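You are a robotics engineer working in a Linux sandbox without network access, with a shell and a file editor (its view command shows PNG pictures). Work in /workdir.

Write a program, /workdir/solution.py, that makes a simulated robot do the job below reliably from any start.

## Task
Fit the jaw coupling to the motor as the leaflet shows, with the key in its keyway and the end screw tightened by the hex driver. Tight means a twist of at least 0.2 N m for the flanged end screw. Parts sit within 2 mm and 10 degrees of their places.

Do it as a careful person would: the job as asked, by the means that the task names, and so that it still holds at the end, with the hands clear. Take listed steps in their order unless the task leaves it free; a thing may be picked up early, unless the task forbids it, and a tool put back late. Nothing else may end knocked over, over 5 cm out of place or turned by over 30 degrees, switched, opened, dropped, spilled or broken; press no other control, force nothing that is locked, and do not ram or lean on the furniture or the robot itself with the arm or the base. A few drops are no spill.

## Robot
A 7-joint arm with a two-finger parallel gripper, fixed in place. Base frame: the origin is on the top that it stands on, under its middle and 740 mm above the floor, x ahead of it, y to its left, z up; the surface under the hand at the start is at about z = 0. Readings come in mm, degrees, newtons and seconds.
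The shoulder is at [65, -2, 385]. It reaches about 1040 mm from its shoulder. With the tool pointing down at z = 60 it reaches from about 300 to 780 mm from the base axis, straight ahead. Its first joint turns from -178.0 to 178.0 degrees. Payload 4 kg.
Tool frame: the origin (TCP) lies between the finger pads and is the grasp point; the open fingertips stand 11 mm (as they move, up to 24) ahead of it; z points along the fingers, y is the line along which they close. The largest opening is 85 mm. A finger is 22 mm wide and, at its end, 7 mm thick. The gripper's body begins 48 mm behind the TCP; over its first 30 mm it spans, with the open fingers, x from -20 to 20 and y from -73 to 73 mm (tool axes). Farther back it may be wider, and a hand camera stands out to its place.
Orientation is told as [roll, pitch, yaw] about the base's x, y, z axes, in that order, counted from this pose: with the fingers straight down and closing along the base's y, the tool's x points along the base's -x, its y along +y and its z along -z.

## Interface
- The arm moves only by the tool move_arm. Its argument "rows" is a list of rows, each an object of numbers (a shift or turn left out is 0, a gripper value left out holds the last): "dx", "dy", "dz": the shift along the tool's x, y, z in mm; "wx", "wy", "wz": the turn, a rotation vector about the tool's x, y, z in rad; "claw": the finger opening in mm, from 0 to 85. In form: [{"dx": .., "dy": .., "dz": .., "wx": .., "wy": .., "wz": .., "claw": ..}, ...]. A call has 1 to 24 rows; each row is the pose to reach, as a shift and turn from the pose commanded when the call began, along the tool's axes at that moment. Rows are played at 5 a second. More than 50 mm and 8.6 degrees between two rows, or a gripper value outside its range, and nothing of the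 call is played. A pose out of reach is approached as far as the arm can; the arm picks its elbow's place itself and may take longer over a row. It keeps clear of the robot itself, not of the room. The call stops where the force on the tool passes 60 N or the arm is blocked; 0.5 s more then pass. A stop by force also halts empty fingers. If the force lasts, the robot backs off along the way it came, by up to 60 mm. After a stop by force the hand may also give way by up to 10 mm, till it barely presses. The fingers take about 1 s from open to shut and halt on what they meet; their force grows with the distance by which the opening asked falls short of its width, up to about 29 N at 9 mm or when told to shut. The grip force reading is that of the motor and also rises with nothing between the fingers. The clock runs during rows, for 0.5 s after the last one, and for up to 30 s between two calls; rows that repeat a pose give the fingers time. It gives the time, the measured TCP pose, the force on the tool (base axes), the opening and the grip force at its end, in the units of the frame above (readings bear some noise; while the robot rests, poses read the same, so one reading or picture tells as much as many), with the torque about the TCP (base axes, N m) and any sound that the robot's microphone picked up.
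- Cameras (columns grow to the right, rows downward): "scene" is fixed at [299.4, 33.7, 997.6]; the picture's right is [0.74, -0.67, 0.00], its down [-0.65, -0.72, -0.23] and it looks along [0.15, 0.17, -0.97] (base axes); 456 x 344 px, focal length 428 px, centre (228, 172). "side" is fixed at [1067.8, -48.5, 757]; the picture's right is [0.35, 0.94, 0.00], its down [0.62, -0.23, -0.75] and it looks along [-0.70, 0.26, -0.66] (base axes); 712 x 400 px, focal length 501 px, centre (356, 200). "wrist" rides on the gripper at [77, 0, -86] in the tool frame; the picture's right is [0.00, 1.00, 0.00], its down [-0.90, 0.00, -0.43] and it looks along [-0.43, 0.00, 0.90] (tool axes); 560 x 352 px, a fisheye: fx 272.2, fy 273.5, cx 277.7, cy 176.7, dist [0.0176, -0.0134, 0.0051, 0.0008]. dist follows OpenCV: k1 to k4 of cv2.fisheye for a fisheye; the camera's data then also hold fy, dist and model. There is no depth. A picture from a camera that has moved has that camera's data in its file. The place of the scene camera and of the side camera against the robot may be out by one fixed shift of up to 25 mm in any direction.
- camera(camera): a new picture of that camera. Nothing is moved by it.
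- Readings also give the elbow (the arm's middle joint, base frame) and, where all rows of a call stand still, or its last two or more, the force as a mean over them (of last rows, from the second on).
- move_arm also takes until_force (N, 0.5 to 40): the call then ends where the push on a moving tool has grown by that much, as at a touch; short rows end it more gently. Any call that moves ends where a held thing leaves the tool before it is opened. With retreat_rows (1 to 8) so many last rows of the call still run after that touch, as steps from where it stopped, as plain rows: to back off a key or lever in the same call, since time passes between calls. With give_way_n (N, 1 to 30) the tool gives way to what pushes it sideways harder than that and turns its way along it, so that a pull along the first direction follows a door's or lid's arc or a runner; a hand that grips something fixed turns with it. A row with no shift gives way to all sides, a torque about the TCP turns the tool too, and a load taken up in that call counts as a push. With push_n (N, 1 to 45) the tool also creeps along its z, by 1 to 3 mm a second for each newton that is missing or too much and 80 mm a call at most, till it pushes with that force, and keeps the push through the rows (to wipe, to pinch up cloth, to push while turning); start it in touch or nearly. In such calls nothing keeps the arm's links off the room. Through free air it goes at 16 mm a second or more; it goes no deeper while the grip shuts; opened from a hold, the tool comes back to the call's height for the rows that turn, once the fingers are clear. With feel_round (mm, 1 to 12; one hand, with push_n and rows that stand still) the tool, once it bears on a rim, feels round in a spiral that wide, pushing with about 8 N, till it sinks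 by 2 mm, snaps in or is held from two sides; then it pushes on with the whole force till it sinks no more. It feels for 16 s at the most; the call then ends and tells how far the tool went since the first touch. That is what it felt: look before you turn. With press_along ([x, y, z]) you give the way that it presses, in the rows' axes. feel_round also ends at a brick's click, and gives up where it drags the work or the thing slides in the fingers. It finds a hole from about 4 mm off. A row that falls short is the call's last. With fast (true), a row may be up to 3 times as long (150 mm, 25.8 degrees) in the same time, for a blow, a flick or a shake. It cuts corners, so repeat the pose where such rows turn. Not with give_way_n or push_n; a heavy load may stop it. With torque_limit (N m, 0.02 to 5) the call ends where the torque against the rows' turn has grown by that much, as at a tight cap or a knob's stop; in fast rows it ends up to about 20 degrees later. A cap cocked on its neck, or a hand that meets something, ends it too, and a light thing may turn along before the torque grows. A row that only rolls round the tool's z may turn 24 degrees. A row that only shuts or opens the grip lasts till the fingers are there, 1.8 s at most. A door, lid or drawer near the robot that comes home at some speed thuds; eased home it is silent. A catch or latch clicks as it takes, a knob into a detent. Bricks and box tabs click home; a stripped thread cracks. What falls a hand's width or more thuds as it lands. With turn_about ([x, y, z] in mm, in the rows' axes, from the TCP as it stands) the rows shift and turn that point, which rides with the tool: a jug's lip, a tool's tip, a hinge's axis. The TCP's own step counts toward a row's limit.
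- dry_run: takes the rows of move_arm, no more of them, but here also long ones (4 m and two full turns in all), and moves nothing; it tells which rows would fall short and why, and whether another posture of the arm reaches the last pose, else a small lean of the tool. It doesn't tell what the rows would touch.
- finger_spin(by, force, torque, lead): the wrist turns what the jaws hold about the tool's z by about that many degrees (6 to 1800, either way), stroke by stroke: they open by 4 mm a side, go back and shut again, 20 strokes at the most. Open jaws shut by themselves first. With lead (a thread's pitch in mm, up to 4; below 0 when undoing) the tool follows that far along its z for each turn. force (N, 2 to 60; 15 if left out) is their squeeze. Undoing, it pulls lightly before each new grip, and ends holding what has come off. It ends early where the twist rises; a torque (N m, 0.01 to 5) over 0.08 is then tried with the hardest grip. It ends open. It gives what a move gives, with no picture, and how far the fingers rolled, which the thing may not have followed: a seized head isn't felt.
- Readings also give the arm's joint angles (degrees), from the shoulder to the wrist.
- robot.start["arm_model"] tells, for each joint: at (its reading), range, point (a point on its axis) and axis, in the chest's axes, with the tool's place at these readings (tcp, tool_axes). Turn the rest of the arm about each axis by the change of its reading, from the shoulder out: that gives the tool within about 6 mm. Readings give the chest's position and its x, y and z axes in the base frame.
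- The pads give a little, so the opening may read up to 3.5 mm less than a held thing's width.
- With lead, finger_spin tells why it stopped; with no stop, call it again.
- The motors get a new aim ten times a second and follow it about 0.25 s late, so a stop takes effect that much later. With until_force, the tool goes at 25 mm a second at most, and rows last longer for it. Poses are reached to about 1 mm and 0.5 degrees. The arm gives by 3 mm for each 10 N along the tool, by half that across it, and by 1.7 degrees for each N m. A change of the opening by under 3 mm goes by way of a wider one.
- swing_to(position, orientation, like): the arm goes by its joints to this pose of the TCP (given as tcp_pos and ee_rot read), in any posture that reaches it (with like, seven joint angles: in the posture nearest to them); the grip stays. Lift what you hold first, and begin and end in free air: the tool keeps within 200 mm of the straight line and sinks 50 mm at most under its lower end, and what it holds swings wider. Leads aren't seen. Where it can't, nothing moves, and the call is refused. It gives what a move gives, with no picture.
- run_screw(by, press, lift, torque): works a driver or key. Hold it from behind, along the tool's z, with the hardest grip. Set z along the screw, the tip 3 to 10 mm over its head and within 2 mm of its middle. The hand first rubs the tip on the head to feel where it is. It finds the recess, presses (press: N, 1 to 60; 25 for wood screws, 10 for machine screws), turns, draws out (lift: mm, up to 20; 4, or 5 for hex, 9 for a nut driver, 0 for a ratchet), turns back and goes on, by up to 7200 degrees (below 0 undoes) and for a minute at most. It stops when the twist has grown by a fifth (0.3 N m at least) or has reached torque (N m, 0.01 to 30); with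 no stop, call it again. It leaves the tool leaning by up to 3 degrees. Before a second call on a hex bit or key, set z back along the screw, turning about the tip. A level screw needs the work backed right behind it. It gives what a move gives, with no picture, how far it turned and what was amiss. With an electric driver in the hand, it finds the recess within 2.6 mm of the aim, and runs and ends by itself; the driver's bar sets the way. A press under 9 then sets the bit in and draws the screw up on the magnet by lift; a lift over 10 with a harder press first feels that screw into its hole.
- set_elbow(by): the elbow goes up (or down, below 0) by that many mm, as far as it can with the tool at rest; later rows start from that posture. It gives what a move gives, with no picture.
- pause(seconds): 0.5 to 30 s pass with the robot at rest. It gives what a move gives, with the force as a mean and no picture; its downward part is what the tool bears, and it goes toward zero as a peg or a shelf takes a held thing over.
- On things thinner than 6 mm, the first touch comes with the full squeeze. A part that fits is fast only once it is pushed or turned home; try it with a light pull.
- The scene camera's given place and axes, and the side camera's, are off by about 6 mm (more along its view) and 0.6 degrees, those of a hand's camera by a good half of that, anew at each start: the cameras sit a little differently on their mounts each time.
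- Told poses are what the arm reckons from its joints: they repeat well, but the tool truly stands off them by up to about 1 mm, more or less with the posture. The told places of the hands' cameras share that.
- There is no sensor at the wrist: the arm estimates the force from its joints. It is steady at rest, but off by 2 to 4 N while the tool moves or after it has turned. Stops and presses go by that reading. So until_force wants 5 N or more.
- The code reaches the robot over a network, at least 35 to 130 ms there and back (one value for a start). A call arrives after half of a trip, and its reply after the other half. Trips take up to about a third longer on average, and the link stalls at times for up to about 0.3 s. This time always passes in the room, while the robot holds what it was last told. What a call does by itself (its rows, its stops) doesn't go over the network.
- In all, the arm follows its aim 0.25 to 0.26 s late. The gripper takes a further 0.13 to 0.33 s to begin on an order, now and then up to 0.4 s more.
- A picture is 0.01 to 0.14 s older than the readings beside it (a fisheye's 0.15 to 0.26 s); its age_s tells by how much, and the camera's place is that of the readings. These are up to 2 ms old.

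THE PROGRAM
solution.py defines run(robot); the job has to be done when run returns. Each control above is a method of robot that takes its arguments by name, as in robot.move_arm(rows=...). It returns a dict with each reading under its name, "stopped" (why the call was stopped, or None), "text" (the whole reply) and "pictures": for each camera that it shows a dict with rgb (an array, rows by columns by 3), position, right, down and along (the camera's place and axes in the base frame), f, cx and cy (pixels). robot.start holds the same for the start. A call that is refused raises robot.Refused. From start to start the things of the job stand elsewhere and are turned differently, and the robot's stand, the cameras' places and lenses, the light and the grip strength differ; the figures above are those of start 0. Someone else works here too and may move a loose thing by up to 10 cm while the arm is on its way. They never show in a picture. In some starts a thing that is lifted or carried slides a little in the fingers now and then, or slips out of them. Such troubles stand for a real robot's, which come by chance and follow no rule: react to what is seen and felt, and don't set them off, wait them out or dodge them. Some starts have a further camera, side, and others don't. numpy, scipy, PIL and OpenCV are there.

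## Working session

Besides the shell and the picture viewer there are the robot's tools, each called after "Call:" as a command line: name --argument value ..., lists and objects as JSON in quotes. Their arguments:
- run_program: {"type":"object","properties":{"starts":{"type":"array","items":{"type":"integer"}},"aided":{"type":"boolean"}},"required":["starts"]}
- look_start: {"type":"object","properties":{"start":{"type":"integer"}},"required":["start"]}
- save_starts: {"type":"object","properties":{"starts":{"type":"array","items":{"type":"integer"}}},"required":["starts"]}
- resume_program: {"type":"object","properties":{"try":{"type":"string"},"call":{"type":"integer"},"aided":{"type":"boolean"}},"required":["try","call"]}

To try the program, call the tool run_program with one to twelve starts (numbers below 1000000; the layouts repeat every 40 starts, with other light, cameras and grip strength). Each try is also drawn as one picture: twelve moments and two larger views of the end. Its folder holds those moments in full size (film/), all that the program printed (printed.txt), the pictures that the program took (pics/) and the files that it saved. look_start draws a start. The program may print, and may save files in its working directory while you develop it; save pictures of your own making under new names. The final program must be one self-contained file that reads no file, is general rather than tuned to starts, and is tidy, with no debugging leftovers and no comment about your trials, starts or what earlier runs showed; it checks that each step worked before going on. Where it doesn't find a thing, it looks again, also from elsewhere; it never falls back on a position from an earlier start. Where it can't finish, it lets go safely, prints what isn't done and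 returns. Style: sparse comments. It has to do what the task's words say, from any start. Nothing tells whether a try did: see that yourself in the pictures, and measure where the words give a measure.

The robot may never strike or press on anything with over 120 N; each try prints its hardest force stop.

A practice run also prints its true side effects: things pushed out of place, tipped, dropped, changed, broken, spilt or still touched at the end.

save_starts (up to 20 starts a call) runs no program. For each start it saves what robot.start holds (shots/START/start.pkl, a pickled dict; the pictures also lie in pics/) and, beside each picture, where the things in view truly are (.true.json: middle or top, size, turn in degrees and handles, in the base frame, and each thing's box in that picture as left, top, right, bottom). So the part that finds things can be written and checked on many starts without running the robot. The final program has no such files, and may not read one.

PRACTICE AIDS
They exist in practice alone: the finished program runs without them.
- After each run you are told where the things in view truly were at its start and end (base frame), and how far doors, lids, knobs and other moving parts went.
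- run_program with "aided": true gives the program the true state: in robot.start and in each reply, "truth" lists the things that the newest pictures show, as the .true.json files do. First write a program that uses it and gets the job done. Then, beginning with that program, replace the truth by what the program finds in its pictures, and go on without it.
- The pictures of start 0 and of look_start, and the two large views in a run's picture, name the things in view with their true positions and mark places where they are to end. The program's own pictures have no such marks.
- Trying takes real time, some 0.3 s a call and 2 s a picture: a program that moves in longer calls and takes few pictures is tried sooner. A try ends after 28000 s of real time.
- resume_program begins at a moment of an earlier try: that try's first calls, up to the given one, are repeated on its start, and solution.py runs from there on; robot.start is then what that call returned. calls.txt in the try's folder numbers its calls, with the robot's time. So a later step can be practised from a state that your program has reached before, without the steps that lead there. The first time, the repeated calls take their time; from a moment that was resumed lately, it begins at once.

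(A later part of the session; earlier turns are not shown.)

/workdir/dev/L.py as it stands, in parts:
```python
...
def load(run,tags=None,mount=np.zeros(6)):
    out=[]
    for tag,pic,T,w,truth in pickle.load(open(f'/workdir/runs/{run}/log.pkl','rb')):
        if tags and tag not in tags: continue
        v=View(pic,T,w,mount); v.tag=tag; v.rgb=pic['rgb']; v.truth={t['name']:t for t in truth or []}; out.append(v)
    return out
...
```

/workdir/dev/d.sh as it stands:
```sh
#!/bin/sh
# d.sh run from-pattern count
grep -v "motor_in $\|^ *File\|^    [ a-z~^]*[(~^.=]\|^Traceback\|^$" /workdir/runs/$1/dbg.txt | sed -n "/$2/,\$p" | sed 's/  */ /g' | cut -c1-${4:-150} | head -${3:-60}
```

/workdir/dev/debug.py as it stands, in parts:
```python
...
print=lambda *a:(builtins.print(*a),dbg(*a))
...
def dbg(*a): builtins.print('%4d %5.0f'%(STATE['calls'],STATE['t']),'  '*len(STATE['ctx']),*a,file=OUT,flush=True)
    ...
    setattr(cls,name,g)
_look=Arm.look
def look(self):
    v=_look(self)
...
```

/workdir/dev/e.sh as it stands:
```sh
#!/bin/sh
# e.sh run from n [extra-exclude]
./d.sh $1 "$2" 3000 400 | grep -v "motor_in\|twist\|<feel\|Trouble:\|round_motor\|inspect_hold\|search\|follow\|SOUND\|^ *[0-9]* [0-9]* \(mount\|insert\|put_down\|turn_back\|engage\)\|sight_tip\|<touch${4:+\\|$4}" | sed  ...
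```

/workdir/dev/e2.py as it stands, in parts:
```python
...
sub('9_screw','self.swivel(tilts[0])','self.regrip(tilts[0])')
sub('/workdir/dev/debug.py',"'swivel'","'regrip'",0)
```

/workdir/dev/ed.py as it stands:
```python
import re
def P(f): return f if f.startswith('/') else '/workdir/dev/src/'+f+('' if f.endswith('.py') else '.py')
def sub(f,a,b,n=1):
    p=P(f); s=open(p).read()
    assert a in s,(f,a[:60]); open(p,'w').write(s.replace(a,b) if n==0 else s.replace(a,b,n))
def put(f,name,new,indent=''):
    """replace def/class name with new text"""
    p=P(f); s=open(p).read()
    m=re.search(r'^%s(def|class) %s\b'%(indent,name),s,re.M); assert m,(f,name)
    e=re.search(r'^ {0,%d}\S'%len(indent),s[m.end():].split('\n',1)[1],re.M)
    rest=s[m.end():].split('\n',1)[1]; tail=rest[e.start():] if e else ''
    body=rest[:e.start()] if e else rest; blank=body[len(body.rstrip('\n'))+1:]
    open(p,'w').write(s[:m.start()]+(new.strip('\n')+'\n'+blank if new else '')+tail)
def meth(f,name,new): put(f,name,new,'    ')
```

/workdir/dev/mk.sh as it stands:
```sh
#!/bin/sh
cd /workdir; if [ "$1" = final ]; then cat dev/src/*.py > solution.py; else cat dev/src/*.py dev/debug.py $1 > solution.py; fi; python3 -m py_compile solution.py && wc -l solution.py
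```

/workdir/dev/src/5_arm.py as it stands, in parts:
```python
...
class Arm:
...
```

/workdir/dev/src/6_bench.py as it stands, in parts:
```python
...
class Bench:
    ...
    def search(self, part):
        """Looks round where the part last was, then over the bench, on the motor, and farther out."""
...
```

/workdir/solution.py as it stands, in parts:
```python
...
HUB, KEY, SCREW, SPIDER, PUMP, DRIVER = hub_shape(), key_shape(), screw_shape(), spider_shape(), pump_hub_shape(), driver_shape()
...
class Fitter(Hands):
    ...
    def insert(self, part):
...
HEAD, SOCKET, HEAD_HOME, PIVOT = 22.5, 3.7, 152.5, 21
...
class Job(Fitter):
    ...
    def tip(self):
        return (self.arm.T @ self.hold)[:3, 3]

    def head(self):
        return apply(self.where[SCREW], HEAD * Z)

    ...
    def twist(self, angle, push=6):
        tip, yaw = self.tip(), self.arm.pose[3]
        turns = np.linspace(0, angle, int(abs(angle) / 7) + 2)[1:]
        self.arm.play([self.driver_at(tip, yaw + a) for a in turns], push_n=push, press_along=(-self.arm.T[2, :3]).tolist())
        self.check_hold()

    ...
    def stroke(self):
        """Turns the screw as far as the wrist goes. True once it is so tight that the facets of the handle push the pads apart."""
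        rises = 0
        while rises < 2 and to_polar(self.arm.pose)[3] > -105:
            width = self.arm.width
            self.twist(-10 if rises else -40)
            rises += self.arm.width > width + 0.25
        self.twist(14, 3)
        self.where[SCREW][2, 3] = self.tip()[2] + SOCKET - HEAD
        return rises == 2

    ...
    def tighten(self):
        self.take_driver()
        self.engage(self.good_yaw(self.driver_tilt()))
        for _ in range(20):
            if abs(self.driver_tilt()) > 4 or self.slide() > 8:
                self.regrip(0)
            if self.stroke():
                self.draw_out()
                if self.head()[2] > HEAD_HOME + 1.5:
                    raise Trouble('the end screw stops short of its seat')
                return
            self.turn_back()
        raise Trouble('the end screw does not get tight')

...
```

```bash
cd /workdir/dev; ./e.sh 044_start27 "mount motor" 30 "" 150; echo; ./e.sh 040_start39 "tighten" 60 "" 130 | head -50
```

```text
61 <examine #14 False -
109 <examine_motor #26 False - true[(([434., -314., 28.]), 90)]
155 <examine #37 False -
167 <examine #40 True err[-2.4 2.9 -0.3]yaw7 tilt 90/90
167 set_aside motor hub 
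168 <odd_grasp(0.35,([902., -7., 46., 17., -45.]), 39, 7)
185 <grip True polar[899. -7. 47. 11. -45.]w 39.3/46
189 lay_down
201 set_aside motor hub 
218 <grip True polar[647. -8. 40. -82. 0.]w 53.2/70
229 set_aside motor hub 
249 <grip True polar[645. -7. 34. -83. -55.]w 53.2/70
278 <grip True polar[592. -12. 24. -18. 0.]w 53.6/70
327 <offset_of(0.50,-0.48,0.69)[([550.0, 210.0, 139.0], 0.0, 0)]
327 <is_home True
327 None

426 tighten
446 <grip True polar[361. -8. 120. -7. 0.]w 23.7/39
477 <enter True head[538.39 240.38 159.51]tip[537.69 240.58 156.01]
487 <enter True head[537.85 240.68 159.61]tip[537.96 239.95 155.61]
503 <enter True head[537.91 240.31 158.91]tip[537.56 239.9 155.01]
518 <enter True head[537.73 240.11 158.21]tip[537.51 240.4 154.51]
533 <enter True head[537.62 240.25 157.61]tip[537.45 239.93 153.71]
554 <enter False head[537.54 240.09 156.72]tip[536.53 240.72 163.52]
577 <enter True head[538.02 240.41 156.4]tip[538.12 239.86 152.9]
592 <enter True head[538.07 240.13 156.1]tip[538.07 240.03 152.1]
607 <enter True head[538.07 240.08 155.4]tip[537.94 240.26 151.7]
628 <enter False head[538.01 240.17 154.6]tip[537.57 240.02 162.]
654 <enter True head[538.17 240.42 154.6]tip[538.34 240.11 150.8]
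669 <enter True head[538.26 240.27 154.]tip[538.02 240.34 150.1]
677 TROUBLE in tighten the end screw stops short of its seat
677 tighten
706 <enter True head[538.5 240.59 153.41]tip[538.04 240.62 149.91]
721 <enter False head[538.6 242.58 153.4]tip[538.13 243.21 161.21]
752 <enter True head[538.11 240.46 153.72]tip[538.06 240.24 150.42]
759 TROUBLE in tighten the end screw stops short of its seat
759 tighten
788 <enter True head[538.41 240.49 153.59]tip[538.4 240.9 149.79]
801 <enter False head[538.88 241.65 153.5]tip[539.9 242.85 164.91]
834 <enter False head[538.05 240.31 153.31]tip[539.42 241.42 160.61]
844 <enter False head[538.63 239.92 153.31]tip[538.21 239.2 160.]
854 <enter False head[537.47 240.69 153.31]tip[537.06 240.4 159.81]
864 <enter False head[538.44 240.89 153.31]tip[537.28 241.55 160.94]
874 <enter False head[537.66 239.72 153.31]tip[538.85 239.34 161.57]
884 <enter False head[539.22 239.54 153.31]tip[539.16 239.26 161.69]
889 <enter True head[536.88 241.08 153.31]tip[536.48 240.72 150.83]
889 regrip 0
897 <regrip tilt 2.7 hold[4.97 -1.61 122.39]err[-3.5 0.6 1.6]yaw0 tilt 1/3
901 TROUBLE in tighten the end screw stops short of its seat
901 tighten
930 <enter True head[538.38 240.34 154.8]tip[538.6 240.47 151.11]
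944 <enter False head[538.71 242.67 154.71]tip[538.69 242.7 164.3]
966 <enter True head[538.16 240.44 153.49]tip[538.77 240.13 150.19]
972 put_back
973 STOP move_arm stopped in row 11: the held thing left the tool;[468.2, 21.5, 329.3][-0.3, -0.7, -0.6]0.0
974 TROUBLE in put_back the hex driver slipped out of the fingers
974 put_back
986 <examine #106 True err[2.7 1.7 -0.1]yaw0 tilt 90/90
986 set_aside hex driver 
987 <odd_grasp(np.float64(66.46443714492925), np.float64(73.46443714492925), np.float64(6.824247808751139))
1002 <grip True polar[555. 16. 34. 74. -15.]w 65.5/73
1007 lay_down
1021 set_aside hex driver 
1037 <grip True polar[370. 14. 32. 79. -0.]w 23.3/39
1064 <grip True polar[339. 11. 27. 49. -46.]w 23.3/39
1098 set_aside spider 
```

```bash
cd /workdir/dev; awk '$1>=655 && $1<=760' ../runs/040_start39/dbg.txt | grep "twist\|enter\|touch\|TROUBLE" | sed 's/  */ /g; s/np.float64//g' | cut -c1-120; cat > t34.py <<'EOF'
import re,glob,numpy as np
out=[]
for f in sorted(glob.glob('/workdir/runs/0[34][0-9]_*/dbg.txt')):
    ls=[l for l in open(f) if '<twist' in l or '<enter True' in l or 'stops short' in l or 'put_back' in l and 'TROUBLE' not in l or '<touch' in l]
    for i,l in enumerate(ls):
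        if ('TROUBLE' in l or 'put_back' in l) and i and '<twist' in ls[i-1]:
            k=i-1
            while '<enter' not in ls[k] and k: k-=1
            z=lambda s:float(re.search(r'tip \[([^\]]*)\]',s).group(1).split()[2])
            zs=[z(s) for s in ls[k:i] if 'tip' in s]
            out.append((f.split('/')[3],'short' if 'TROUBLE' in l else 'ok',zs[0]+3.7,min(zs)+3.7,zs[-1]+3.7))
for kind in ('ok','short'):
    a=np.array([o[2:] for o in out if o[1]==kind]); print(kind,len(a),np.percentile(a,[0,50,90,100],0).round(1).T.tolist())
print([(o[0][1:3]+o[0][9:],round(o[2],1),round(o[3],1),round(o[4],1)) for o in out if o[1]=='short'])
EOF
python3 t34.py
```

```text
 655 871 <twist (-40,) tip [537.91 239.56 150.8 ] rel 81 w 23.3 t7 -0.12 F [-2.6 -1.9 5.2]
 656 873 <twist (-40,) tip [537.51 239.77 150.7 ] rel 40 w 23.3 t7 -0.28 F [-3.6 -1.4 5.2]
 657 874 <twist (-40,) tip [537.54 240.01 150.6 ] rel 1 w 23.3 t7 -0.27 F [-5.6 -1.8 5.7]
 658 876 <twist (-40,) tip [537.43 240.22 150.5 ] rel -40 w 23.3 t7 -0.39 F [-4.3 -2.5 3.4]
 659 878 <twist (-40,) tip [537.51 240.21 150.41] rel -80 w 23.3 t7 -0.12 F [-4.7 -0.9 5.4]
 660 880 <twist (-40,) tip [537.51 240.47 150.4 ] rel -120 w 23.3 t7 -0.32 F [-3.7 -0.3 4.3]
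 661 881 <twist (14, 3) tip [537.49 240.47 150.3 ] rel -106 w 23.3 t7 -0.25 F [-5.1 -0.5 3. ]
 669 896 <enter True head [538.26 240.27 154. ] tip [538.02 240.34 150.1 ]
 670 897 <twist (-40,) tip [537.64 239.88 150.1 ] rel 95 w 23.3 t7 0.09 F [-3.2 2.7 6.7]
 671 899 <twist (-40,) tip [537.45 239.9 150. ] rel 55 w 23.3 t7 -0.00 F [-2.1 0.8 7. ]
 672 901 <twist (-40,) tip [537.36 239.95 150. ] rel 16 w 23.3 t7 -0.38 F [-4.2 1. 8.3]
 673 902 <twist (-40,) tip [538.58 240.07 149.91] rel -25 w 23.7 t7 -0.47 F [-3.8 0.7 6. ]
 674 904 <twist (-10,) tip [537.74 240.12 149.8 ] rel -34 w 23.7 t7 -0.70 F [-3.9 0.9 5.5]
 675 905 <twist (-10,) tip [536.76 240.44 149.5 ] rel -45 w 24.1 t7 -0.63 F [-6.1 1.9 6.7]
 676 906 <twist (14, 3) tip [537.16 239.98 150.3 ] rel -31 w 24.1 t7 -0.16 F [-4.6 1.3 1.8]
 677 907 TROUBLE in tighten the end screw stops short of its seat
 685 921 <touch 116.1 for 116.1
 698 934 <touch 153.4 for 154.0
 704 940 <twist (-22, 5) tip [537.98 240.54 152.01] rel -82 w 24.1 t7 -0.09 F [-0.8 0.8 1.8]
 705 942 <twist (-22, 5) tip [537.99 240.58 149.6 ] rel -104 w 24.1 t7 0.04 F [-1.4 -1.8 5.1]
 706 942 <twist (10, 4) tip [538.04 240.62 149.91] rel -94 w 24.1 t7 0.08 F [ 1.4 -0.8 3.2]
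 706 942 <enter True head [538.5 240.59 153.41] tip [538.04 240.62 149.91]
 707 944 <twist (-40,) tip [539.54 242.69 149.7 ] rel -133 w 24.1 t7 -0.48 F [-0.4 0. 7.3]
 708 945 <twist (14, 3) tip [538.6 242.58 149.7 ] rel -120 w 24.1 t7 0.11 F [-1.7 2.2 2.9]
 717 961 <twist (-22, 5) tip [538.91 243.42 154.61] rel 98 w 23.3 t7 -0.20 F [-1.8 -3.8 3. ]
 718 962 <twist (-22, 5) tip [538.76 243.37 154.7 ] rel 76 w 23.3 t7 -0.06 F [-0.5 -2.9 4.2]
 719 963 <twist (-22, 5) tip [538.94 243.45 154.61] rel 54 w 23.3 t7 -0.01 F [-2.2 -4.2 6. ]
 720 964 <twist (10, 4) tip [539.23 242.9 154.5 ] rel 64 w 23.3 t7 0.01 F [-1.7 -3.4 5.3]
 721 965 <enter False head [538.6 242.58 153.4 ] tip [538.13 243.21 161.21]
 732 982 <touch 119.9 for 116.1
 743 993 <touch 153.7 for 153.4
 749 1000 <twist (-22, 5) tip [538.23 240.62 152.24] rel 99 w 23.3 t7 0.01 F [1.8 0.7 7.5]
 750 1001 <twist (-22, 5) tip [538. 240.37 152.5 ] rel 77 w 23.3 t7 -0.03 F [-0.5 -1.4 3.6]
 751 1002 <twist (-22, 5) tip [538.03 240.11 151.61] rel 56 w 23.3 t7 -0.75 F [1. 1.6 2.4]
 752 1003 <twist (10, 4) tip [538.06 240.24 150.42] rel 64 w 23.3 t7 -0.18 F [-0.4 0.5 2.8]
 752 1003 <enter True head [538.11 240.46 153.72] tip [538.06 240.24 150.42]
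 753 1005 <twist (-40,) tip [538. 239.89 150.11] rel 25 w 23.3 t7 -0.79 F [1.9 0.4 6.1]
 754 1007 <twist (-40,) tip [537.42 239.48 149.91] rel -15 w 24.1 t7 -0.47 F [-2.4 -0.6 1.8]
 755 1008 <twist (-10,) tip [537.45 239.76 149.92] rel -25 w 23.7 t7 -0.25 F [-1.9 -1.1 5.8]
 756 1009 <twist (-10,) tip [537.28 239.62 149.8 ] rel -35 w 23.3 t7 -0.82 F [-3.2 -0.7 6.8]
 757 1010 <twist (-10,) tip [536.24 240.42 149.8 ] rel -45 w 24.1 t7 -0.41 F [-3.3 1. 6.6]
 758 1011 <twist (14, 3) tip [536.56 240.21 150.91] rel -32 w 24.1 t7 -0.09 F [-2.9 0.6 3.3]
 759 1012 TROUBLE in tighten the end screw stops short of its seat
ok 41 [[152.2, 153.6, 153.9, 154.1], [146.9, 152.6, 153.2, 153.6], [147.1, 152.7, 153.3, 153.7]]
short 9 [[153.8, 155.3, 155.9, 157.2], [153.2, 154.6, 155.4, 156.7], [154.0, 154.9, 156.0, 156.8]]
[('306', 155.5, 154.8, 154.9), ('3830', 155.0, 154.6, 155.1), ('3930', 155.5, 154.9, 154.9), ('3939', 155.4, 155.0, 155.8), ('396', 155.3, 154.3, 154.3), ('4033', 157.2, 156.7, 156.8), ('4039', 153.8, 153.2, 154.0), ('4039', 154.1, 153.5, 154.6), ('4039', 154.5, 154.1, 154.2)]
```

```bash
cd /workdir/dev; cat > t35.py <<'EOF'
import re,glob,numpy as np
n=0
for f in sorted(glob.glob('/workdir/runs/0[34][0-9]_*/dbg.txt')):
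    ls=[l for l in open(f) if '<twist' in l or '<enter True' in l or 'stops short' in l or 'put_back' in l and 'TROUBLE' not in l or '<touch' in l]
    for i,l in enumerate(ls):
        if ('TROUBLE' in l or 'put_back' in l) and i and '<twist' in ls[i-1]:
            k=i-1
            while '<enter' not in ls[k] and k: k-=1
            tw=[re.search(r'\((?:np.float64\()?(-?\d+).*tip \[([^\]]*)\] rel (\S+) w (\S+) t7 (\S+)',s) for s in ls[k+1:i] if '<twist' in s]
            short='TROUBLE' in l
            if short or n<16:
                n+=not short
                print(f.split('/')[3][1:].replace('start',''),'SHORT' if short else 'ok',' '.join('%s:%s/%s'%(m.group(1),m.group(4)[1:],m.group(5)) for m in tw),'z%.1f'%(float(tw[-1].group(2).split()[2])+3.7))
EOF
python3 t35.py | cut -c1-200
```

```text
30_10 ok -40:3.1/-0.04 -40:3.1/0.15 -40:3.1/0.08 -40:3.1/0.08 -40:3.1/-0.12 -40:3.5/-0.48 -10:3.9/-0.22 14:3.9/0.20 z152.9
30_11 ok -40:3.6/-0.03 -40:3.6/-0.16 -40:3.2/-0.19 -40:3.6/-0.33 -10:3.9/-0.26 14:3.9/0.03 z147.1
30_12 ok -40:3.7/-0.13 -10:3.7/-0.18 -10:3.9/-0.22 -10:3.7/-0.05 -10:3.2/-0.12 -10:3.9/-0.06 14:3.9/0.11 z151.0
30_33 ok -40:3.7/0.22 -40:3.7/-0.24 -40:4.0/0.01 -10:3.7/0.03 -10:3.7/-0.21 -10:4.0/-0.12 14:4.0/0.45 z152.1
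30_4 ok -40:3.6/-0.48 -40:3.9/-0.52 -10:3.6/-0.68 -10:3.6/-0.80 -10:3.9/-0.75 14:3.9/-0.28 z150.7
30_6 SHORT -40:3.9/-0.35 -10:3.6/-0.14 -10:3.2/-0.27 -10:3.6/-0.24 14:3.6/0.15 z154.9
30_6 ok -40:3.6/-0.49 -10:3.9/-0.07 14:3.9/0.07 z152.9
30_7 ok -40:4.1/-0.58 -10:3.1/-0.69 -10:3.5/-0.79 14:3.5/-0.23 z153.2
30_9 ok -40:3.1/0.15 -40:3.1/0.21 -40:3.1/0.08 -40:3.1/-0.10 -40:3.1/-0.16 -40:3.7/-0.30 -10:4.1/-0.43 14:4.1/0.03 z150.3
36_14 ok -40:3.1/-0.16 -40:3.1/-0.32 -40:3.1/-0.30 -40:3.7/-0.72 -10:3.1/-0.64 -10:4.1/-0.72 14:4.1/-0.47 z150.0
36_17 ok -40:3.2/-0.55 -40:3.6/-0.89 -10:3.2/-1.05 -10:3.9/-0.86 14:3.9/-0.45 z153.3
36_18 ok -40:3.5/-0.32 -40:3.9/-0.06 -10:3.1/-0.06 -10:3.5/-0.29 14:3.5/0.31 z152.7
36_19 ok -40:3.1/-0.50 -40:4.0/-0.45 -10:3.5/-0.27 -10:3.1/-0.41 -10:4.0/-0.46 14:4.0/-0.20 z152.3
36_20 ok -40:3.2/-0.56 -40:3.2/-0.77 -40:3.6/-0.76 -10:4.0/-0.66 14:4.0/-0.21 z153.2
36_22 ok -40:3.0/-0.44 -40:3.8/-0.50 -10:4.2/-0.37 14:4.2/0.00 z153.7
36_24 ok -40:4.0/-0.27 -40:4.0/-0.28 -40:3.2/-0.29 -40:4.0/-0.38 -10:4.0/-0.29 -10:3.2/-0.19 -10:3.6/-0.40 14:3.6/0.08 z147.8
36_26 ok -40:3.6/-0.35 -10:3.6/-0.70 -10:3.9/-0.59 14:3.9/0.03 z152.5
38_30 SHORT -40:3.1/0.12 -40:3.1/0.15 -40:3.1/-0.12 -40:3.5/-0.00 -10:3.1/-0.26 -10:4.0/-0.10 14:4.0/0.20 z155.1
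39_30 SHORT -40:3.1/0.20 -40:3.1/0.02 -40:3.1/-0.15 -40:3.5/-0.24 -10:3.1/-0.42 -10:4.0/-0.37 14:4.0/0.14 z154.9
39_39 SHORT -40:3.3/-0.02 -40:3.3/0.03 -40:3.3/-0.31 -40:3.3/-0.05 -40:3.3/-0.15 -40:3.7/-0.65 -10:4.1/-0.27 14:4.1/-0.02 z155.8
39_6 SHORT -40:3.2/0.16 -40:3.2/0.20 -40:3.2/0.02 -40:3.6/-0.46 -10:3.9/-0.23 14:3.9/0.17 z154.3
40_33 SHORT -40:3.0/0.36 -40:3.0/0.51 -40:3.7/0.23 -10:4.0/0.37 14:4.0/0.88 z156.8
40_39 SHORT -40:3.3/0.09 -40:3.3/-0.00 -40:3.3/-0.38 -40:3.7/-0.47 -10:3.7/-0.70 -10:4.1/-0.63 14:4.1/-0.16 z154.0
40_39 SHORT -40:3.3/-0.79 -40:4.1/-0.47 -10:3.7/-0.25 -10:3.3/-0.82 -10:4.1/-0.41 14:4.1/-0.09 z154.6
40_39 SHORT -40:3.7/-0.62 -10:4.1/-0.47 14:4.1/0.02 z154.2
```

```bash
cd /workdir/dev; for r in 030_start6 038_start30 039_start30 039_start39 039_start6 040_start33; do echo -n "$r: "; sed -n '/stops short/,/put_back/p' ../runs/$r/dbg.txt | grep "<touch\|<twist (-[14]0,\|<enter" | sed 's/.*<touch \([0-9.]*\).*/T\1/; s/.*<twist (\(-[0-9]*\),).* w 2\([0-9.]*\) .*/\1:\2/; s/.*<enter \([TF]\).*/E\1/' | head -16 | tr '\n' ' '; echo; done; grep -o "flanged end screw middle [^;]*" ../runs/040_start39/printed.txt | head -2; python3 - <<'EOF'
import pickle
L=pickle.load(open('/workdir/runs/040_start39/log.pkl','rb'))
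last=None
for e in L:
    t=e['truth'].get('flanged end screw')
    if t and 420<e['call']<1000: print(e['call'],t['centre'][2],t['yaw'],end=' | ')
print(); print(t, [e['truth']['flanged end screw'] for e in L if 'flanged end screw' in e['truth']][-1])
EOF
```

```text
030_start6: T117.1 T153.7 ET -40:3.2 -40:3.9 ET -40:3.6 -10:3.9 
038_start30: T117.2 T153.4 ET -40:3.5 EF T115.9 T153.8 ET -40:4.0 -10:3.1 -10:3.5 
039_start30: T117.3 T153.6 EF ET -40:3.1 EF T116.3 T153.4 ET -40:3.5 -40:4.0 -10:3.5 -10:3.5 -10:4.0 
039_start39: T117.6 T153.6 ET -40:4.1 EF T115.9 T153.6 ET -40:4.1 -10:3.7 -10:3.3 -10:4.1 
039_start6: T116.9 T153.7 ET -40:3.9 EF T119.4 T153.8 ET -40:3.6 -10:3.9 
040_start33: T119.2 T153.8 ET -40:3.0 -40:3.7 EF T117.3 T153.7 ET -40:3.7 -10:4.0 
422 147.0 173.0 | 426 147.0 173.0 | 431 147.0 173.0 | 434 147.0 173.0 | 441 147.0 173.0 | 450 147.0 173.0 | 461 147.0 173.0 | 557 144.0 -167.0 | 566 144.0 -167.0 | 631 142.0 135.0 | 642 142.0 135.0 | 680 141.0 142.0 | 688 141.0 142.0 | 724 141.0 142.0 | 735 141.0 142.0 | 762 141.0 141.0 | 773 141.0 141.0 | 804 141.0 141.0 | 815 141.0 141.0 | 896 141.0 141.0 | 904 141.0 141.0 | 915 141.0 141.0 | 947 141.0 141.0 | 955 141.0 141.0 | 978 141.0 141.0 | 982 141.0 141.0 | 986 141.0 141.0 | 990 141.0 141.0 | 993 141.0 141.0 | 997 141.0 141.0 | 
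{'name': 'flanged end screw', 'centre': [537.0, 240.0, 141.0], 'size': [24.0, 24.0, 22.0], 'yaw': 141.0, 'tilt': 0, 'foot_top_z': [130.0, 152.0]} {'name': 'flanged end screw', 'centre': [537.0, 240.0, 141.0], 'size': [24.0, 24.0, 22.0], 'yaw': 141.0, 'tilt': 0, 'foot_top_z': [130.0, 152.0]}
```

```bash
cd /workdir/dev; cat > /tmp/e4.py <<'EOF'
import sys; sys.path.insert(0,'/workdir/dev')
from ed import *
sub('9_screw','''        self.twist(14, 3)
        self.where[SCREW][2, 3] = self.tip()[2] + SOCKET - HEAD
''','''        self.where[SCREW][2, 3] = min(self.head()[2], self.tip()[2] + SOCKET) - HEAD
        self.twist(14, 3)
''')
sub('9_screw','HEAD_HOME + 1.5','HEAD_HOME + 2')
EOF
python3 /tmp/e4.py; ./mk.sh final; python3 -m pyflakes ../solution.py 2>&1 | head; python3 - <<'EOF'
import ast,re,collections
s=open('/workdir/solution.py').read(); t=ast.parse(s)
words=collections.Counter(re.findall(r'[A-Za-z_]\w*',s))
names=set()
for n in ast.walk(t):
    if isinstance(n,(ast.FunctionDef,ast.ClassDef)): names.add(n.name)
    elif isinstance(n,ast.Name) and isinstance(n.ctx,ast.Store): names.add(n.id)
    elif isinstance(n,ast.Attribute) and isinstance(n.ctx,ast.Store): names.add(n.attr)
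    elif isinstance(n,ast.alias): names.add((n.asname or n.name).split('.')[0])
    elif isinstance(n,ast.arg): names.add(n.arg)
print([n for n in names if words[n]<2]); print(max(map(len,s.split('\n'))),sum(len(l)>140 for l in s.split('\n')))
print([l.strip() for l in s.split('\n') if 'twist' in l and 'self.twist(' not in l][:4])
EOF
```

```text
1923 solution.py
python3.13: No module named pyflakes
['run']
147 3
["self.force, self.twist = np.array(reply['ft_force']), float(self.T[:3, 2] @ reply['ft_torque'])", 'def twist(self, angle, push=6):']
```

```bash
cd /workdir/dev; cat > /tmp/e5.py <<'EOF'
import sys; sys.path.insert(0,'/workdir/dev')
from ed import *
sub('5_arm','''        self.force, self.twist = np.array(reply['ft_force']), float(self.T[:3, 2] @ reply['ft_torque'])
        self.stopped = reply.get('stopped')
''','''        self.force, self.stopped = np.array(reply['ft_force']), reply.get('stopped')
''')
sub('/workdir/dev/debug.py','_look=Arm.look\n','''_note=Arm.note
def note(self,reply):
    _note(self,reply); self.twist=float(self.T[:3,2]@reply['ft_torque'])
Arm.note=note
_look=Arm.look
''')
EOF
python3 /tmp/e5.py; awk 'length>135 {print FILENAME": "FNR": "length}' src/*.py; ./mk.sh; rm -rf src_045; cp -r src src_045
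```

```text
src/4_find.py: 101: 139
src/6_bench.py: 108: 141
src/7_hands.py: 70: 138
src/7_hands.py: 213: 138
src/7_hands.py: 264: 147
src/8_job.py: 78: 138
src/9_screw.py: 181: 143
2015 solution.py
```

Call:
run_program --starts '[48,41,82,123,164,207,249,290,331,372,416,460]' --aided true

```text
start 48: the program ran to its end; ended at 923 s after 641 calls; force stops 0; side effects: none; picture: runs/045_start48/film.png
truly, at the start (base frame, mm): motor hub middle [338.0, 281.0, 20.0], turned 106.0 degrees; shaft key middle [590.0, -182.0, 3.0], turned 12.0 degrees; coupling spider middle [378.0, 54.0, 8.0], turned 167.0 degrees; pump hub middle [547.0, 28.0, 20.0], turned 0.0 degrees; flanged end screw middle [513.0, -275.0, 11.0], turned 167.0 degrees; hex driver middle [696.0, -173.0, 71.0], turned -15.0 degrees; parts block middle [643.0, -158.0, 17.0], turned -15.0 degrees
truly, at the end (base frame, mm): motor hub middle [466.0, -99.0, 139.0], turned -46.0 degrees; shaft key middle [460.0, -105.0, 131.0], turned -139.0 degrees; coupling spider middle [467.0, -100.0, 152.0], turned 135.0 degrees; pump hub middle [467.0, -100.0, 165.0], turned -45.0 degrees; flanged end screw middle [467.0, -99.0, 141.0], turned -153.0 degrees; hex driver middle [694.0, -174.0, 71.0], turned 109.0 degrees; parts block middle [643.0, -159.0, 17.0], turned -15.0 degrees; leaflet middle [628.0, 181.0, 133.0], turned -45.0 degrees
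The coupling is fitted and the end screw is tight.

start 41: the program ran to its end; ended at 1000 s after 752 calls; force stops 0; side effects: none; picture: runs/045_start41/film.png
truly, at the start (base frame, mm): motor hub middle [490.0, 357.0, 20.0], turned -122.0 degrees; shaft key middle [394.0, 76.0, 12.0], turned -76.0 degrees; coupling spider middle [557.0, 72.0, 8.0], turned 120.0 degrees; pump hub middle [641.0, 296.0, 20.0], turned 10.0 degrees; flanged end screw middle [350.0, 51.0, 11.0], turned 10.0 degrees; leaflet middle [712.0, -25.0, 133.0], turned -128.0 degrees; hex driver middle [193.0, 109.0, 71.0], turned -160.0 degrees; parts block middle [245.0, 129.0, 17.0], turned -160.0 degrees
truly, at the end (base frame, mm): motor hub middle [467.0, 170.0, 139.0], turned -135.0 degrees; coupling spider middle [467.0, 170.0, 152.0], turned 166.0 degrees; pump hub middle [468.0, 169.0, 165.0], turned -15.0 degrees; flanged end screw middle [467.0, 170.0, 141.0], turned 24.0 degrees; hex driver middle [193.0, 110.0, 71.0], turned -145.0 degrees; leaflet middle [712.0, -25.0, 133.0], turned -128.0 degrees; parts block middle [245.0, 129.0, 17.0], turned -160.0 degrees
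Trouble: the way is blocked.
Trouble: the end screw sits askew in the fingers.
The coupling is fitted and the end screw is tight.

start 82: the program ran to its end; ended at 1063 s after 848 calls; force stops 0; side effects: none; picture: runs/045_start82/film.png
truly, at the start (base frame, mm): motor hub middle [510.0, -391.0, 20.0], turned 130.0 degrees; shaft key middle [399.0, -193.0, 12.0], turned -113.0 degrees; coupling spider middle [574.0, -76.0, 8.0], turned -115.0 degrees; pump hub middle [768.0, -339.0, 20.0], turned 172.0 degrees; flanged end screw middle [328.0, -303.0, 11.0], turned 122.0 degrees; lid middle [20.0, -680.0, 153.0], turned -165.0 degrees; hex driver middle [185.0, -197.0, 71.0], turned 171.0 degrees; penetrating oil can middle [20.0, -680.0, 81.0], turned -165.0 degrees; parts block middle [240.0, -205.0, 17.0], turned 171.0 degrees
truly, at the end (base frame, mm): motor hub middle [500.0, -260.0, 139.0], turned 180.0 degrees; shaft key middle [500.0, -251.0, 131.0], turned -91.0 degrees; coupling spider middle [500.0, -260.0, 152.0], turned -120.0 degrees; pump hub middle [500.0, -261.0, 165.0], turned 180.0 degrees; flanged end screw middle [500.0, -260.0, 141.0], turned 80.0 degrees; hex driver middle [185.0, -198.0, 71.0], turned -148.0 degrees; leaflet middle [604.0, -576.0, 133.0], turned -177.0 degrees; parts block middle [240.0, -206.0, 17.0], turned 171.0 degrees
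Trouble: the pump hub could not be picked up.
Trouble: the pump hub could not be picked up.
Trouble: the pump hub could not be picked up.
Trouble: the pump hub could not be picked up.
The coupling is fitted and the end screw is tight.

start 123: the program ran to its end; ended at 1492 s after 1145 calls; force stops 0; side effects: none; picture: runs/045_start123/film.png
truly, at the start (base frame, mm): motor hub middle [686.0, 221.0, 20.0], turned -139.0 degrees; shaft key middle [541.0, 14.0, 12.0], turned 15.0 degrees; coupling spider middle [382.0, 134.0, 8.0], turned 83.0 degrees; pump hub middle [419.0, 279.0, 20.0], turned 52.0 degrees; flanged end screw middle [449.0, 0.0, 11.0], turned 71.0 degrees; lid middle [495.0, -467.0, 153.0], turned -120.0 degrees; penetrating oil can middle [495.0, -467.0, 81.0], turned -120.0 degrees; hex driver middle [396.0, 0.0, 71.0], turned -145.0 degrees
truly, at the end (base frame, mm): motor hub middle [537.0, 170.0, 139.0], turned -133.0 degrees; coupling spider middle [538.0, 170.0, 152.0], turned 46.0 degrees; pump hub middle [538.0, 169.0, 165.0], turned -14.0 degrees; flanged end screw middle [537.0, 170.0, 141.0], turned -19.0 degrees; hex driver middle [397.0, -1.0, 71.0], turned -92.0 degrees; parts block middle [442.0, 31.0, 17.0], turned -144.0 degrees; leaflet middle [755.0, -26.0, 133.0], turned -138.0 degrees
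Trouble: the end screw slipped out of the fingers.
Trouble: the end screw slipped out of the fingers.
Trouble: the end screw slipped out of the fingers.
The coupling is fitted and the end screw is tight.

start 164: the program ran to its end; ended at 1140 s after 847 calls; force stops 0; side effects: none; picture: runs/045_start164/film.png
truly, at the start (base frame, mm): motor hub middle [331.0, 406.0, 20.0], turned 173.0 degrees; coupling spider middle [117.0, 580.0, 8.0], turned -113.0 degrees; pump hub middle [77.0, 432.0, 20.0], turned -167.0 degrees; flanged end screw middle [408.0, 657.0, 11.0], turned -72.0 degrees; leaflet middle [46.0, 816.0, 133.0], turned 46.0 degrees
truly, at the end (base frame, mm): motor hub middle [241.0, 538.0, 139.0], turned 44.0 degrees; coupling spider middle [240.0, 538.0, 152.0], turned 165.0 degrees; pump hub middle [240.0, 538.0, 165.0], turned 164.0 degrees; flanged end screw middle [240.0, 537.0, 141.0], turned 21.0 degrees; hex driver middle [488.0, 706.0, 71.0], turned 23.0 degrees; parts block middle [451.0, 666.0, 17.0], turned 47.0 degrees; leaflet middle [46.0, 816.0, 133.0], turned 46.0 degrees
The coupling is fitted and the end screw is tight.

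start 207: the program ran to its end; ended at 1030 s after 783 calls; force stops 0; side effects: none; picture: runs/045_start207/film.png
truly, at the start (base frame, mm): motor hub middle [374.0, 270.0, 20.0], turned -102.0 degrees; shaft key middle [446.0, 192.0, 12.0], turned 175.0 degrees; coupling spider middle [495.0, 417.0, 8.0], turned 148.0 degrees; pump hub middle [700.0, 235.0, 20.0], turned 147.0 degrees; flanged end screw middle [408.0, 36.0, 11.0], turned -2.0 degrees; hex driver middle [453.0, -7.0, 71.0], turned -143.0 degrees; parts block middle [497.0, 26.0, 17.0], turned -143.0 degrees; leaflet middle [829.0, 63.0, 133.0], turned -124.0 degrees
truly, at the end (base frame, mm): motor hub middle [538.0, 240.0, 139.0], turned -135.0 degrees; shaft key middle [531.0, 247.0, 131.0], turned 133.0 degrees; coupling spider middle [538.0, 240.0, 152.0], turned 105.0 degrees; pump hub middle [538.0, 240.0, 165.0], turned 105.0 degrees; flanged end screw middle [537.0, 240.0, 141.0], turned 13.0 degrees; hex driver middle [452.0, -9.0, 71.0], turned -59.0 degrees; parts block middle [497.0, 26.0, 17.0], turned -143.0 degrees; leaflet middle [829.0, 63.0, 133.0], turned -124.0 degrees
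The coupling is fitted and the end screw is tight.

start 249: the program ran to its end; ended at 1017 s after 771 calls; force stops 0; side effects: none; picture: runs/045_start249/film.png
truly, at the start (base frame, mm): motor hub middle [500.0, -89.0, 20.0], turned 45.0 degrees; shaft key middle [502.0, -302.0, 12.0], turned -32.0 degrees; coupling spider middle [681.0, -196.0, 8.0], turned 46.0 degrees; pump hub middle [847.0, -132.0, 20.0], turned -77.0 degrees; flanged end screw middle [394.0, -147.0, 11.0], turned -159.0 degrees
truly, at the end (base frame, mm): motor hub middle [550.0, -210.0, 139.0], turned -179.0 degrees; shaft key middle [550.0, -201.0, 131.0], turned 92.0 degrees; coupling spider middle [551.0, -210.0, 152.0], turned 61.0 degrees; pump hub middle [551.0, -210.0, 165.0], turned -59.0 degrees; flanged end screw middle [550.0, -210.0, 141.0], turned -140.0 degrees; hex driver middle [266.0, -257.0, 71.0], turned -114.0 degrees; leaflet middle [479.0, -500.0, 133.0], turned 179.0 degrees; parts block middle [317.0, -233.0, 17.0], turned -156.0 degrees
Trouble: the pump hub slipped out of the fingers.
The coupling is fitted and the end screw is tight.

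start 290: the program ran to its end; ended at 888 s after 660 calls; force stops 0; side effects: none; picture: runs/045_start290/film.png
truly, at the start (base frame, mm): motor hub middle [446.0, 307.0, 20.0], turned 145.0 degrees; coupling spider middle [673.0, 312.0, 8.0], turned -7.0 degrees; pump hub middle [373.0, 206.0, 20.0], turned -165.0 degrees; flanged end screw middle [349.0, 10.0, 11.0], turned -85.0 degrees; leaflet middle [593.0, -173.0, 133.0], turned -125.0 degrees; hex driver middle [215.0, 38.0, 71.0], turned -160.0 degrees; parts block middle [267.0, 56.0, 17.0], turned -160.0 degrees
truly, at the end (base frame, mm): motor hub middle [467.0, 99.0, 139.0], turned -135.0 degrees; coupling spider middle [468.0, 99.0, 152.0], turned -14.0 degrees; pump hub middle [468.0, 99.0, 165.0], turned 105.0 degrees; flanged end screw middle [467.0, 99.0, 141.0], turned -102.0 degrees; hex driver middle [214.0, 37.0, 71.0], turned 30.0 degrees; leaflet middle [593.0, -173.0, 133.0], turned -125.0 degrees; parts block middle [267.0, 56.0, 17.0], turned -160.0 degrees
The coupling is fitted and the end screw is tight.

start 331: the program ran to its end; ended at 962 s after 682 calls; force stops 0; side effects: none; picture: runs/045_start331/film.png
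truly, at the start (base frame, mm): motor hub middle [560.0, 62.0, 20.0], turned 168.0 degrees; shaft key middle [705.0, 303.0, 12.0], turned -158.0 degrees; coupling spider middle [329.0, 355.0, 8.0], turned 146.0 degrees; pump hub middle [510.0, 362.0, 20.0], turned -29.0 degrees; flanged end screw middle [766.0, 144.0, 11.0], turned 92.0 degrees
truly, at the end (base frame, mm): motor hub middle [550.0, 210.0, 139.0], turned -1.0 degrees; shaft key middle [550.0, 200.0, 131.0], turned 180.0 degrees; coupling spider middle [550.0, 210.0, 152.0], turned 120.0 degrees; pump hub middle [551.0, 211.0, 165.0], turned 1.0 degrees; flanged end screw middle [550.0, 210.0, 141.0], turned 39.0 degrees; hex driver middle [872.0, 211.0, 71.0], turned 162.0 degrees; parts block middle [816.0, 213.0, 17.0], turned -3.0 degrees; leaflet middle [583.0, 559.0, 133.0], turned 4.0 degrees
The coupling is fitted and the end screw is tight.

start 372: the program ran to its end; ended at 986 s after 728 calls; force stops 0; side effects: none; picture: runs/045_start372/film.png
truly, at the start (base frame, mm): motor hub middle [377.0, 265.0, 20.0], turned 72.0 degrees; coupling spider middle [695.0, 282.0, 8.0], turned 141.0 degrees; pump hub middle [569.0, 485.0, 20.0], turned 137.0 degrees; flanged end screw middle [347.0, 91.0, 11.0], turned 145.0 degrees; hex driver middle [500.0, 9.0, 71.0], turned -124.0 degrees
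truly, at the end (base frame, mm): motor hub middle [538.0, 240.0, 139.0], turned -135.0 degrees; coupling spider middle [538.0, 240.0, 152.0], turned 165.0 degrees; pump hub middle [538.0, 240.0, 165.0], turned 105.0 degrees; flanged end screw middle [537.0, 240.0, 141.0], turned 140.0 degrees; hex driver middle [502.0, 9.0, 71.0], turned -63.0 degrees; parts block middle [532.0, 54.0, 17.0], turned -124.0 degrees; leaflet middle [804.0, 5.0, 133.0], turned -121.0 degrees
The coupling is fitted and the end screw is tight.

start 416: the program ran to its end; ended at 860 s after 634 calls; force stops 0; side effects: none; picture: runs/045_start416/film.png
truly, at the start (base frame, mm): motor hub middle [620.0, 374.0, 20.0], turned -23.0 degrees; shaft key middle [442.0, 130.0, 12.0], turned 58.0 degrees; coupling spider middle [667.0, 279.0, 8.0], turned -76.0 degrees; pump hub middle [781.0, 250.0, 20.0], turned 146.0 degrees; flanged end screw middle [583.0, -14.0, 11.0], turned -151.0 degrees; lid middle [530.0, -431.0, 153.0], turned -120.0 degrees; hex driver middle [377.0, 179.0, 71.0], turned -135.0 degrees; leaflet middle [803.0, -69.0, 133.0], turned -149.0 degrees; penetrating oil can middle [530.0, -431.0, 81.0], turned -120.0 degrees
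truly, at the end (base frame, mm): motor hub middle [573.0, 205.0, 139.0], turned -135.0 degrees; coupling spider middle [573.0, 205.0, 152.0], turned -75.0 degrees; pump hub middle [574.0, 205.0, 165.0], turned 105.0 degrees; flanged end screw middle [573.0, 205.0, 141.0], turned -121.0 degrees; hex driver middle [377.0, 179.0, 71.0], turned -61.0 degrees; parts block middle [416.0, 218.0, 17.0], turned -135.0 degrees; leaflet middle [803.0, -69.0, 133.0], turned -149.0 degrees
The coupling is fitted and the end screw is tight.

start 460: the program ran to its end; ended at 929 s after 668 calls; force stops 0; side effects: none; picture: runs/045_start460/film.png
truly, at the start (base frame, mm): motor hub middle [86.0, 452.0, 20.0], turned -109.0 degrees; shaft key middle [371.0, 355.0, 12.0], turned 9.0 degrees; coupling spider middle [421.0, 323.0, 8.0], turned 99.0 degrees; pump hub middle [334.0, 730.0, 20.0], turned -6.0 degrees; flanged end screw middle [338.0, 172.0, 11.0], turned 64.0 degrees; lid middle [680.0, -80.0, 153.0], turned -75.0 degrees; leaflet middle [601.0, 333.0, 133.0], turned -89.0 degrees; hex driver middle [151.0, 111.0, 71.0], turned -108.0 degrees; penetrating oil can middle [680.0, -80.0, 81.0], turned -75.0 degrees
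truly, at the end (base frame, mm): motor hub middle [260.0, 400.0, 139.0], turned -89.0 degrees; coupling spider middle [260.0, 401.0, 152.0], turned 90.0 degrees; pump hub middle [260.0, 401.0, 165.0], turned -90.0 degrees; flanged end screw middle [260.0, 400.0, 141.0], turned 92.0 degrees; hex driver middle [153.0, 111.0, 71.0], turned 24.0 degrees; leaflet middle [601.0, 333.0, 133.0], turned -89.0 degrees; parts block middle [169.0, 163.0, 17.0], turned -107.0 degrees
The coupling is fitted and the end screw is tight.
```

```bash
cd /workdir/dev; ./d.sh 045_start41 "mount end screw" 40 170 | grep -v motor_in; echo; ./d.sh 045_start82 "mount pump" 50 150 | grep -v motor_in | head -40; grep -c unwind ../runs/045_*/dbg.txt | sed 's/.*start//; s/.dbg.txt//' | tr '\n' ' '
```

```text
 189 236 mount end screw
 193 244 <follow #39 True err[-0.4 0. 0.3] yaw0 tilt 0/0
 196 247 <follow #40 True err[ 0.3 -0.2 0.3] yaw0 tilt 0/0
 199 251 <feel False left [-0.36 0.2 -0.53] foot F [-1.7 -1.5 -1. ]
 202 254 <grip False polar [294. 10. 103. -10. -0.] w 24.8/25
 202 254 search end screw
 214 267 <examine #44 True err[ 0.8 -0.4 0.9] yaw0 tilt 141/141
 214 267 set_aside end screw 
 218 271 <follow #45 True err[ 0.5 -0.6 0.9] yaw0 tilt 141/141
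 221 274 <follow #46 True err[ 0.6 -0.8 0.8] yaw0 tilt 141/141
 223 278 <feel False left [ 0.4 -0.29 0.44] foot F [-0.7 -0.8 0.2]
 230 283 <grip True polar [280. 0. 27. 96. 30.] w 24.0/40
 231 285 <feel False left [-0.1 0.2 0.6] foot 31.5 F [-0.1 0.1 0.2]
 232 286 put_down [376.2 -12.5 2.5] y-60
 239 298 TROUBLE in put_down the way is blocked
 239 298 Trouble: the way is blocked.
 239 298 mount end screw
 243 301 <inspect_hold #48 hold [-14.91 0.05 16.07] pitch 111.3 err[ 1.2 -0.3 -0.1] yaw0 tilt 83/83 a0.78
 243 301 insert end screw
 243 301 lay_down
 247 304 put_down [412.7 -55.5 2.5] y31
 250 310 <inspect_hold #49 hold [-15.15 0.09 15.87] pitch 111.3 err[ 1.1 -0.4 0. ] yaw0 tilt 57/57 a0.80
 251 313 <feel False left [ 0.2 0.03 -0.72] foot 7.8 F [-0.5 -1.3 0.5]
 252 316 <feel False left [0.2 0.03 2.08] foot 2.1 F [-0.7 -0.1 2.9]
 257 323 TROUBLE in insert the end screw sits askew in the fingers
 257 323 Trouble: the end screw sits askew in the fingers.
 258 324 mount end screw
 258 324 set_aside end screw 
 262 327 <follow #50 True err[1.5 0.7 0.6] yaw0 tilt 57/56
 265 330 <follow #51 True err[1.6 0.3 0.7] yaw0 tilt 57/56
 270 336 <feel False left [ 0.75 -0.64 -0.21] foot F [-0.9 -1.5 -0.5]
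 277 342 <grip True polar [368. -8. 33. 32. 0.] w 23.1/40
 278 344 <feel False left [ 0.3 0.3 -0.1] foot 12.6 F [-0.1 1.4 -0.8]
 279 344 put_down [410.9 -50.7 0. ] y30
 282 348 <inspect_hold #53 hold [-12.74 -0.06 30.34] pitch 57.1 err[ 0.8 -0. -0.9] yaw0 tilt 0/1 a0.68
 283 351 <feel False left [-0.22 0.83 -0.32] foot 5.7 F [ 0.2 -0.8 -1.7]
 284 354 <feel True left [-0.22 -0.67 2.38] foot -0.1 F [-1.6 -0.9 2. ]
 288 361 unwind -11.81
 295 381 <follow #54 True err[ 0.4 -0.2 0.3] yaw0 tilt 0/0
 298 383 <follow #55 True err[ 0.6 -0.2 0.4] yaw0 tilt 0/0

 585 789 mount pump hub
 585 789 set_aside pump hub 
 589 797 <follow #75 True err[ 1.3 0.5 -0.6] yaw56 tilt 0/0
 589 797 <grip False polar [780. -26. 156. 2. -22.] w 70.4/70
 589 797 set_aside pump hub 
 593 800 <follow #76 True err[ 1.1 0.3 -0.6] yaw-54 tilt 0/0
 596 803 <follow #77 False err[ 68.4 -46.4 -0.6] yaw59 tilt 0/0
 596 803 <grip False polar [780. -26. 96. 9. -22.] w 70.4/70
 596 803 search pump hub
 608 818 <examine #80 True err[ 0.9 0.9 -0.4] yaw0 tilt 0/0
 608 818 set_aside pump hub 
 612 824 <follow #81 True err[ 1.3 0.3 -0.7] yaw11 tilt 0/0
 612 824 <grip False polar [854. -28. 154. 13. -32.] w 70.4/70
 612 824 set_aside pump hub 
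 616 828 <follow #82 True err[ 1.1 0.4 -0.6] yaw41 tilt 0/0
 616 828 <grip False polar [852. -28. 155. -7. -32.] w 70.4/70
 616 828 set_aside pump hub 
 620 831 <follow #83 True err[ 1.1 0.6 -0.7] yaw11 tilt 0/0
 620 831 <grip False polar [853. -28. 155. -7. -32.] w 70.4/70
 620 831 set_aside pump hub 
 624 834 <follow #84 True err[ 1. 0.5 -0.7] yaw-59 tilt 0/0
 624 834 <grip False polar [852. -28. 155. -7. -32.] w 70.4/70
 624 834 set_aside pump hub 
 628 838 <follow #85 True err[ 1.4 0.2 -0.7] yaw1 tilt 0/0
 628 838 <grip False polar [852. -28. 154. 13. -32.] w 70.4/70
 628 838 set_aside pump hub 
 632 841 <follow #86 True err[ 1.3 0.3 -0.6] yaw-29 tilt 0/0
 635 846 <follow #87 True err[ 0.9 0.7 -0.6] yaw31 tilt 0/0
 635 846 <grip False polar [852. -28. 95. -18. -32.] w 70.4/70
 635 846 set_aside pump hub 
 639 852 <follow #88 True err[ 1.2 0.4 -0.7] yaw-9 tilt 0/0
 639 852 <grip False polar [852. -28. 155. 13. -32.] w 70.4/70
 639 852 TROUBLE in mount the pump hub could not be picked up
 639 852 Trouble: the pump hub could not be picked up.
 642 854 mount pump hub
 642 854 set_aside pump hub 
 646 857 <follow #89 True err[ 1.1 0.6 -0.6] yaw-59 tilt 0/0
 646 857 <grip False polar [853. -28. 155. 3. -32.] w 70.4/70
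 646 857 set_aside pump hub 
 650 861 <follow #90 True err[ 1.1 0.3 -0.7] yaw-39 tilt 0/0
123:2 164:1 207:1 249:1 290:1 331:1 372:1 41:2 416:1 460:1 48:1 82:1 
```

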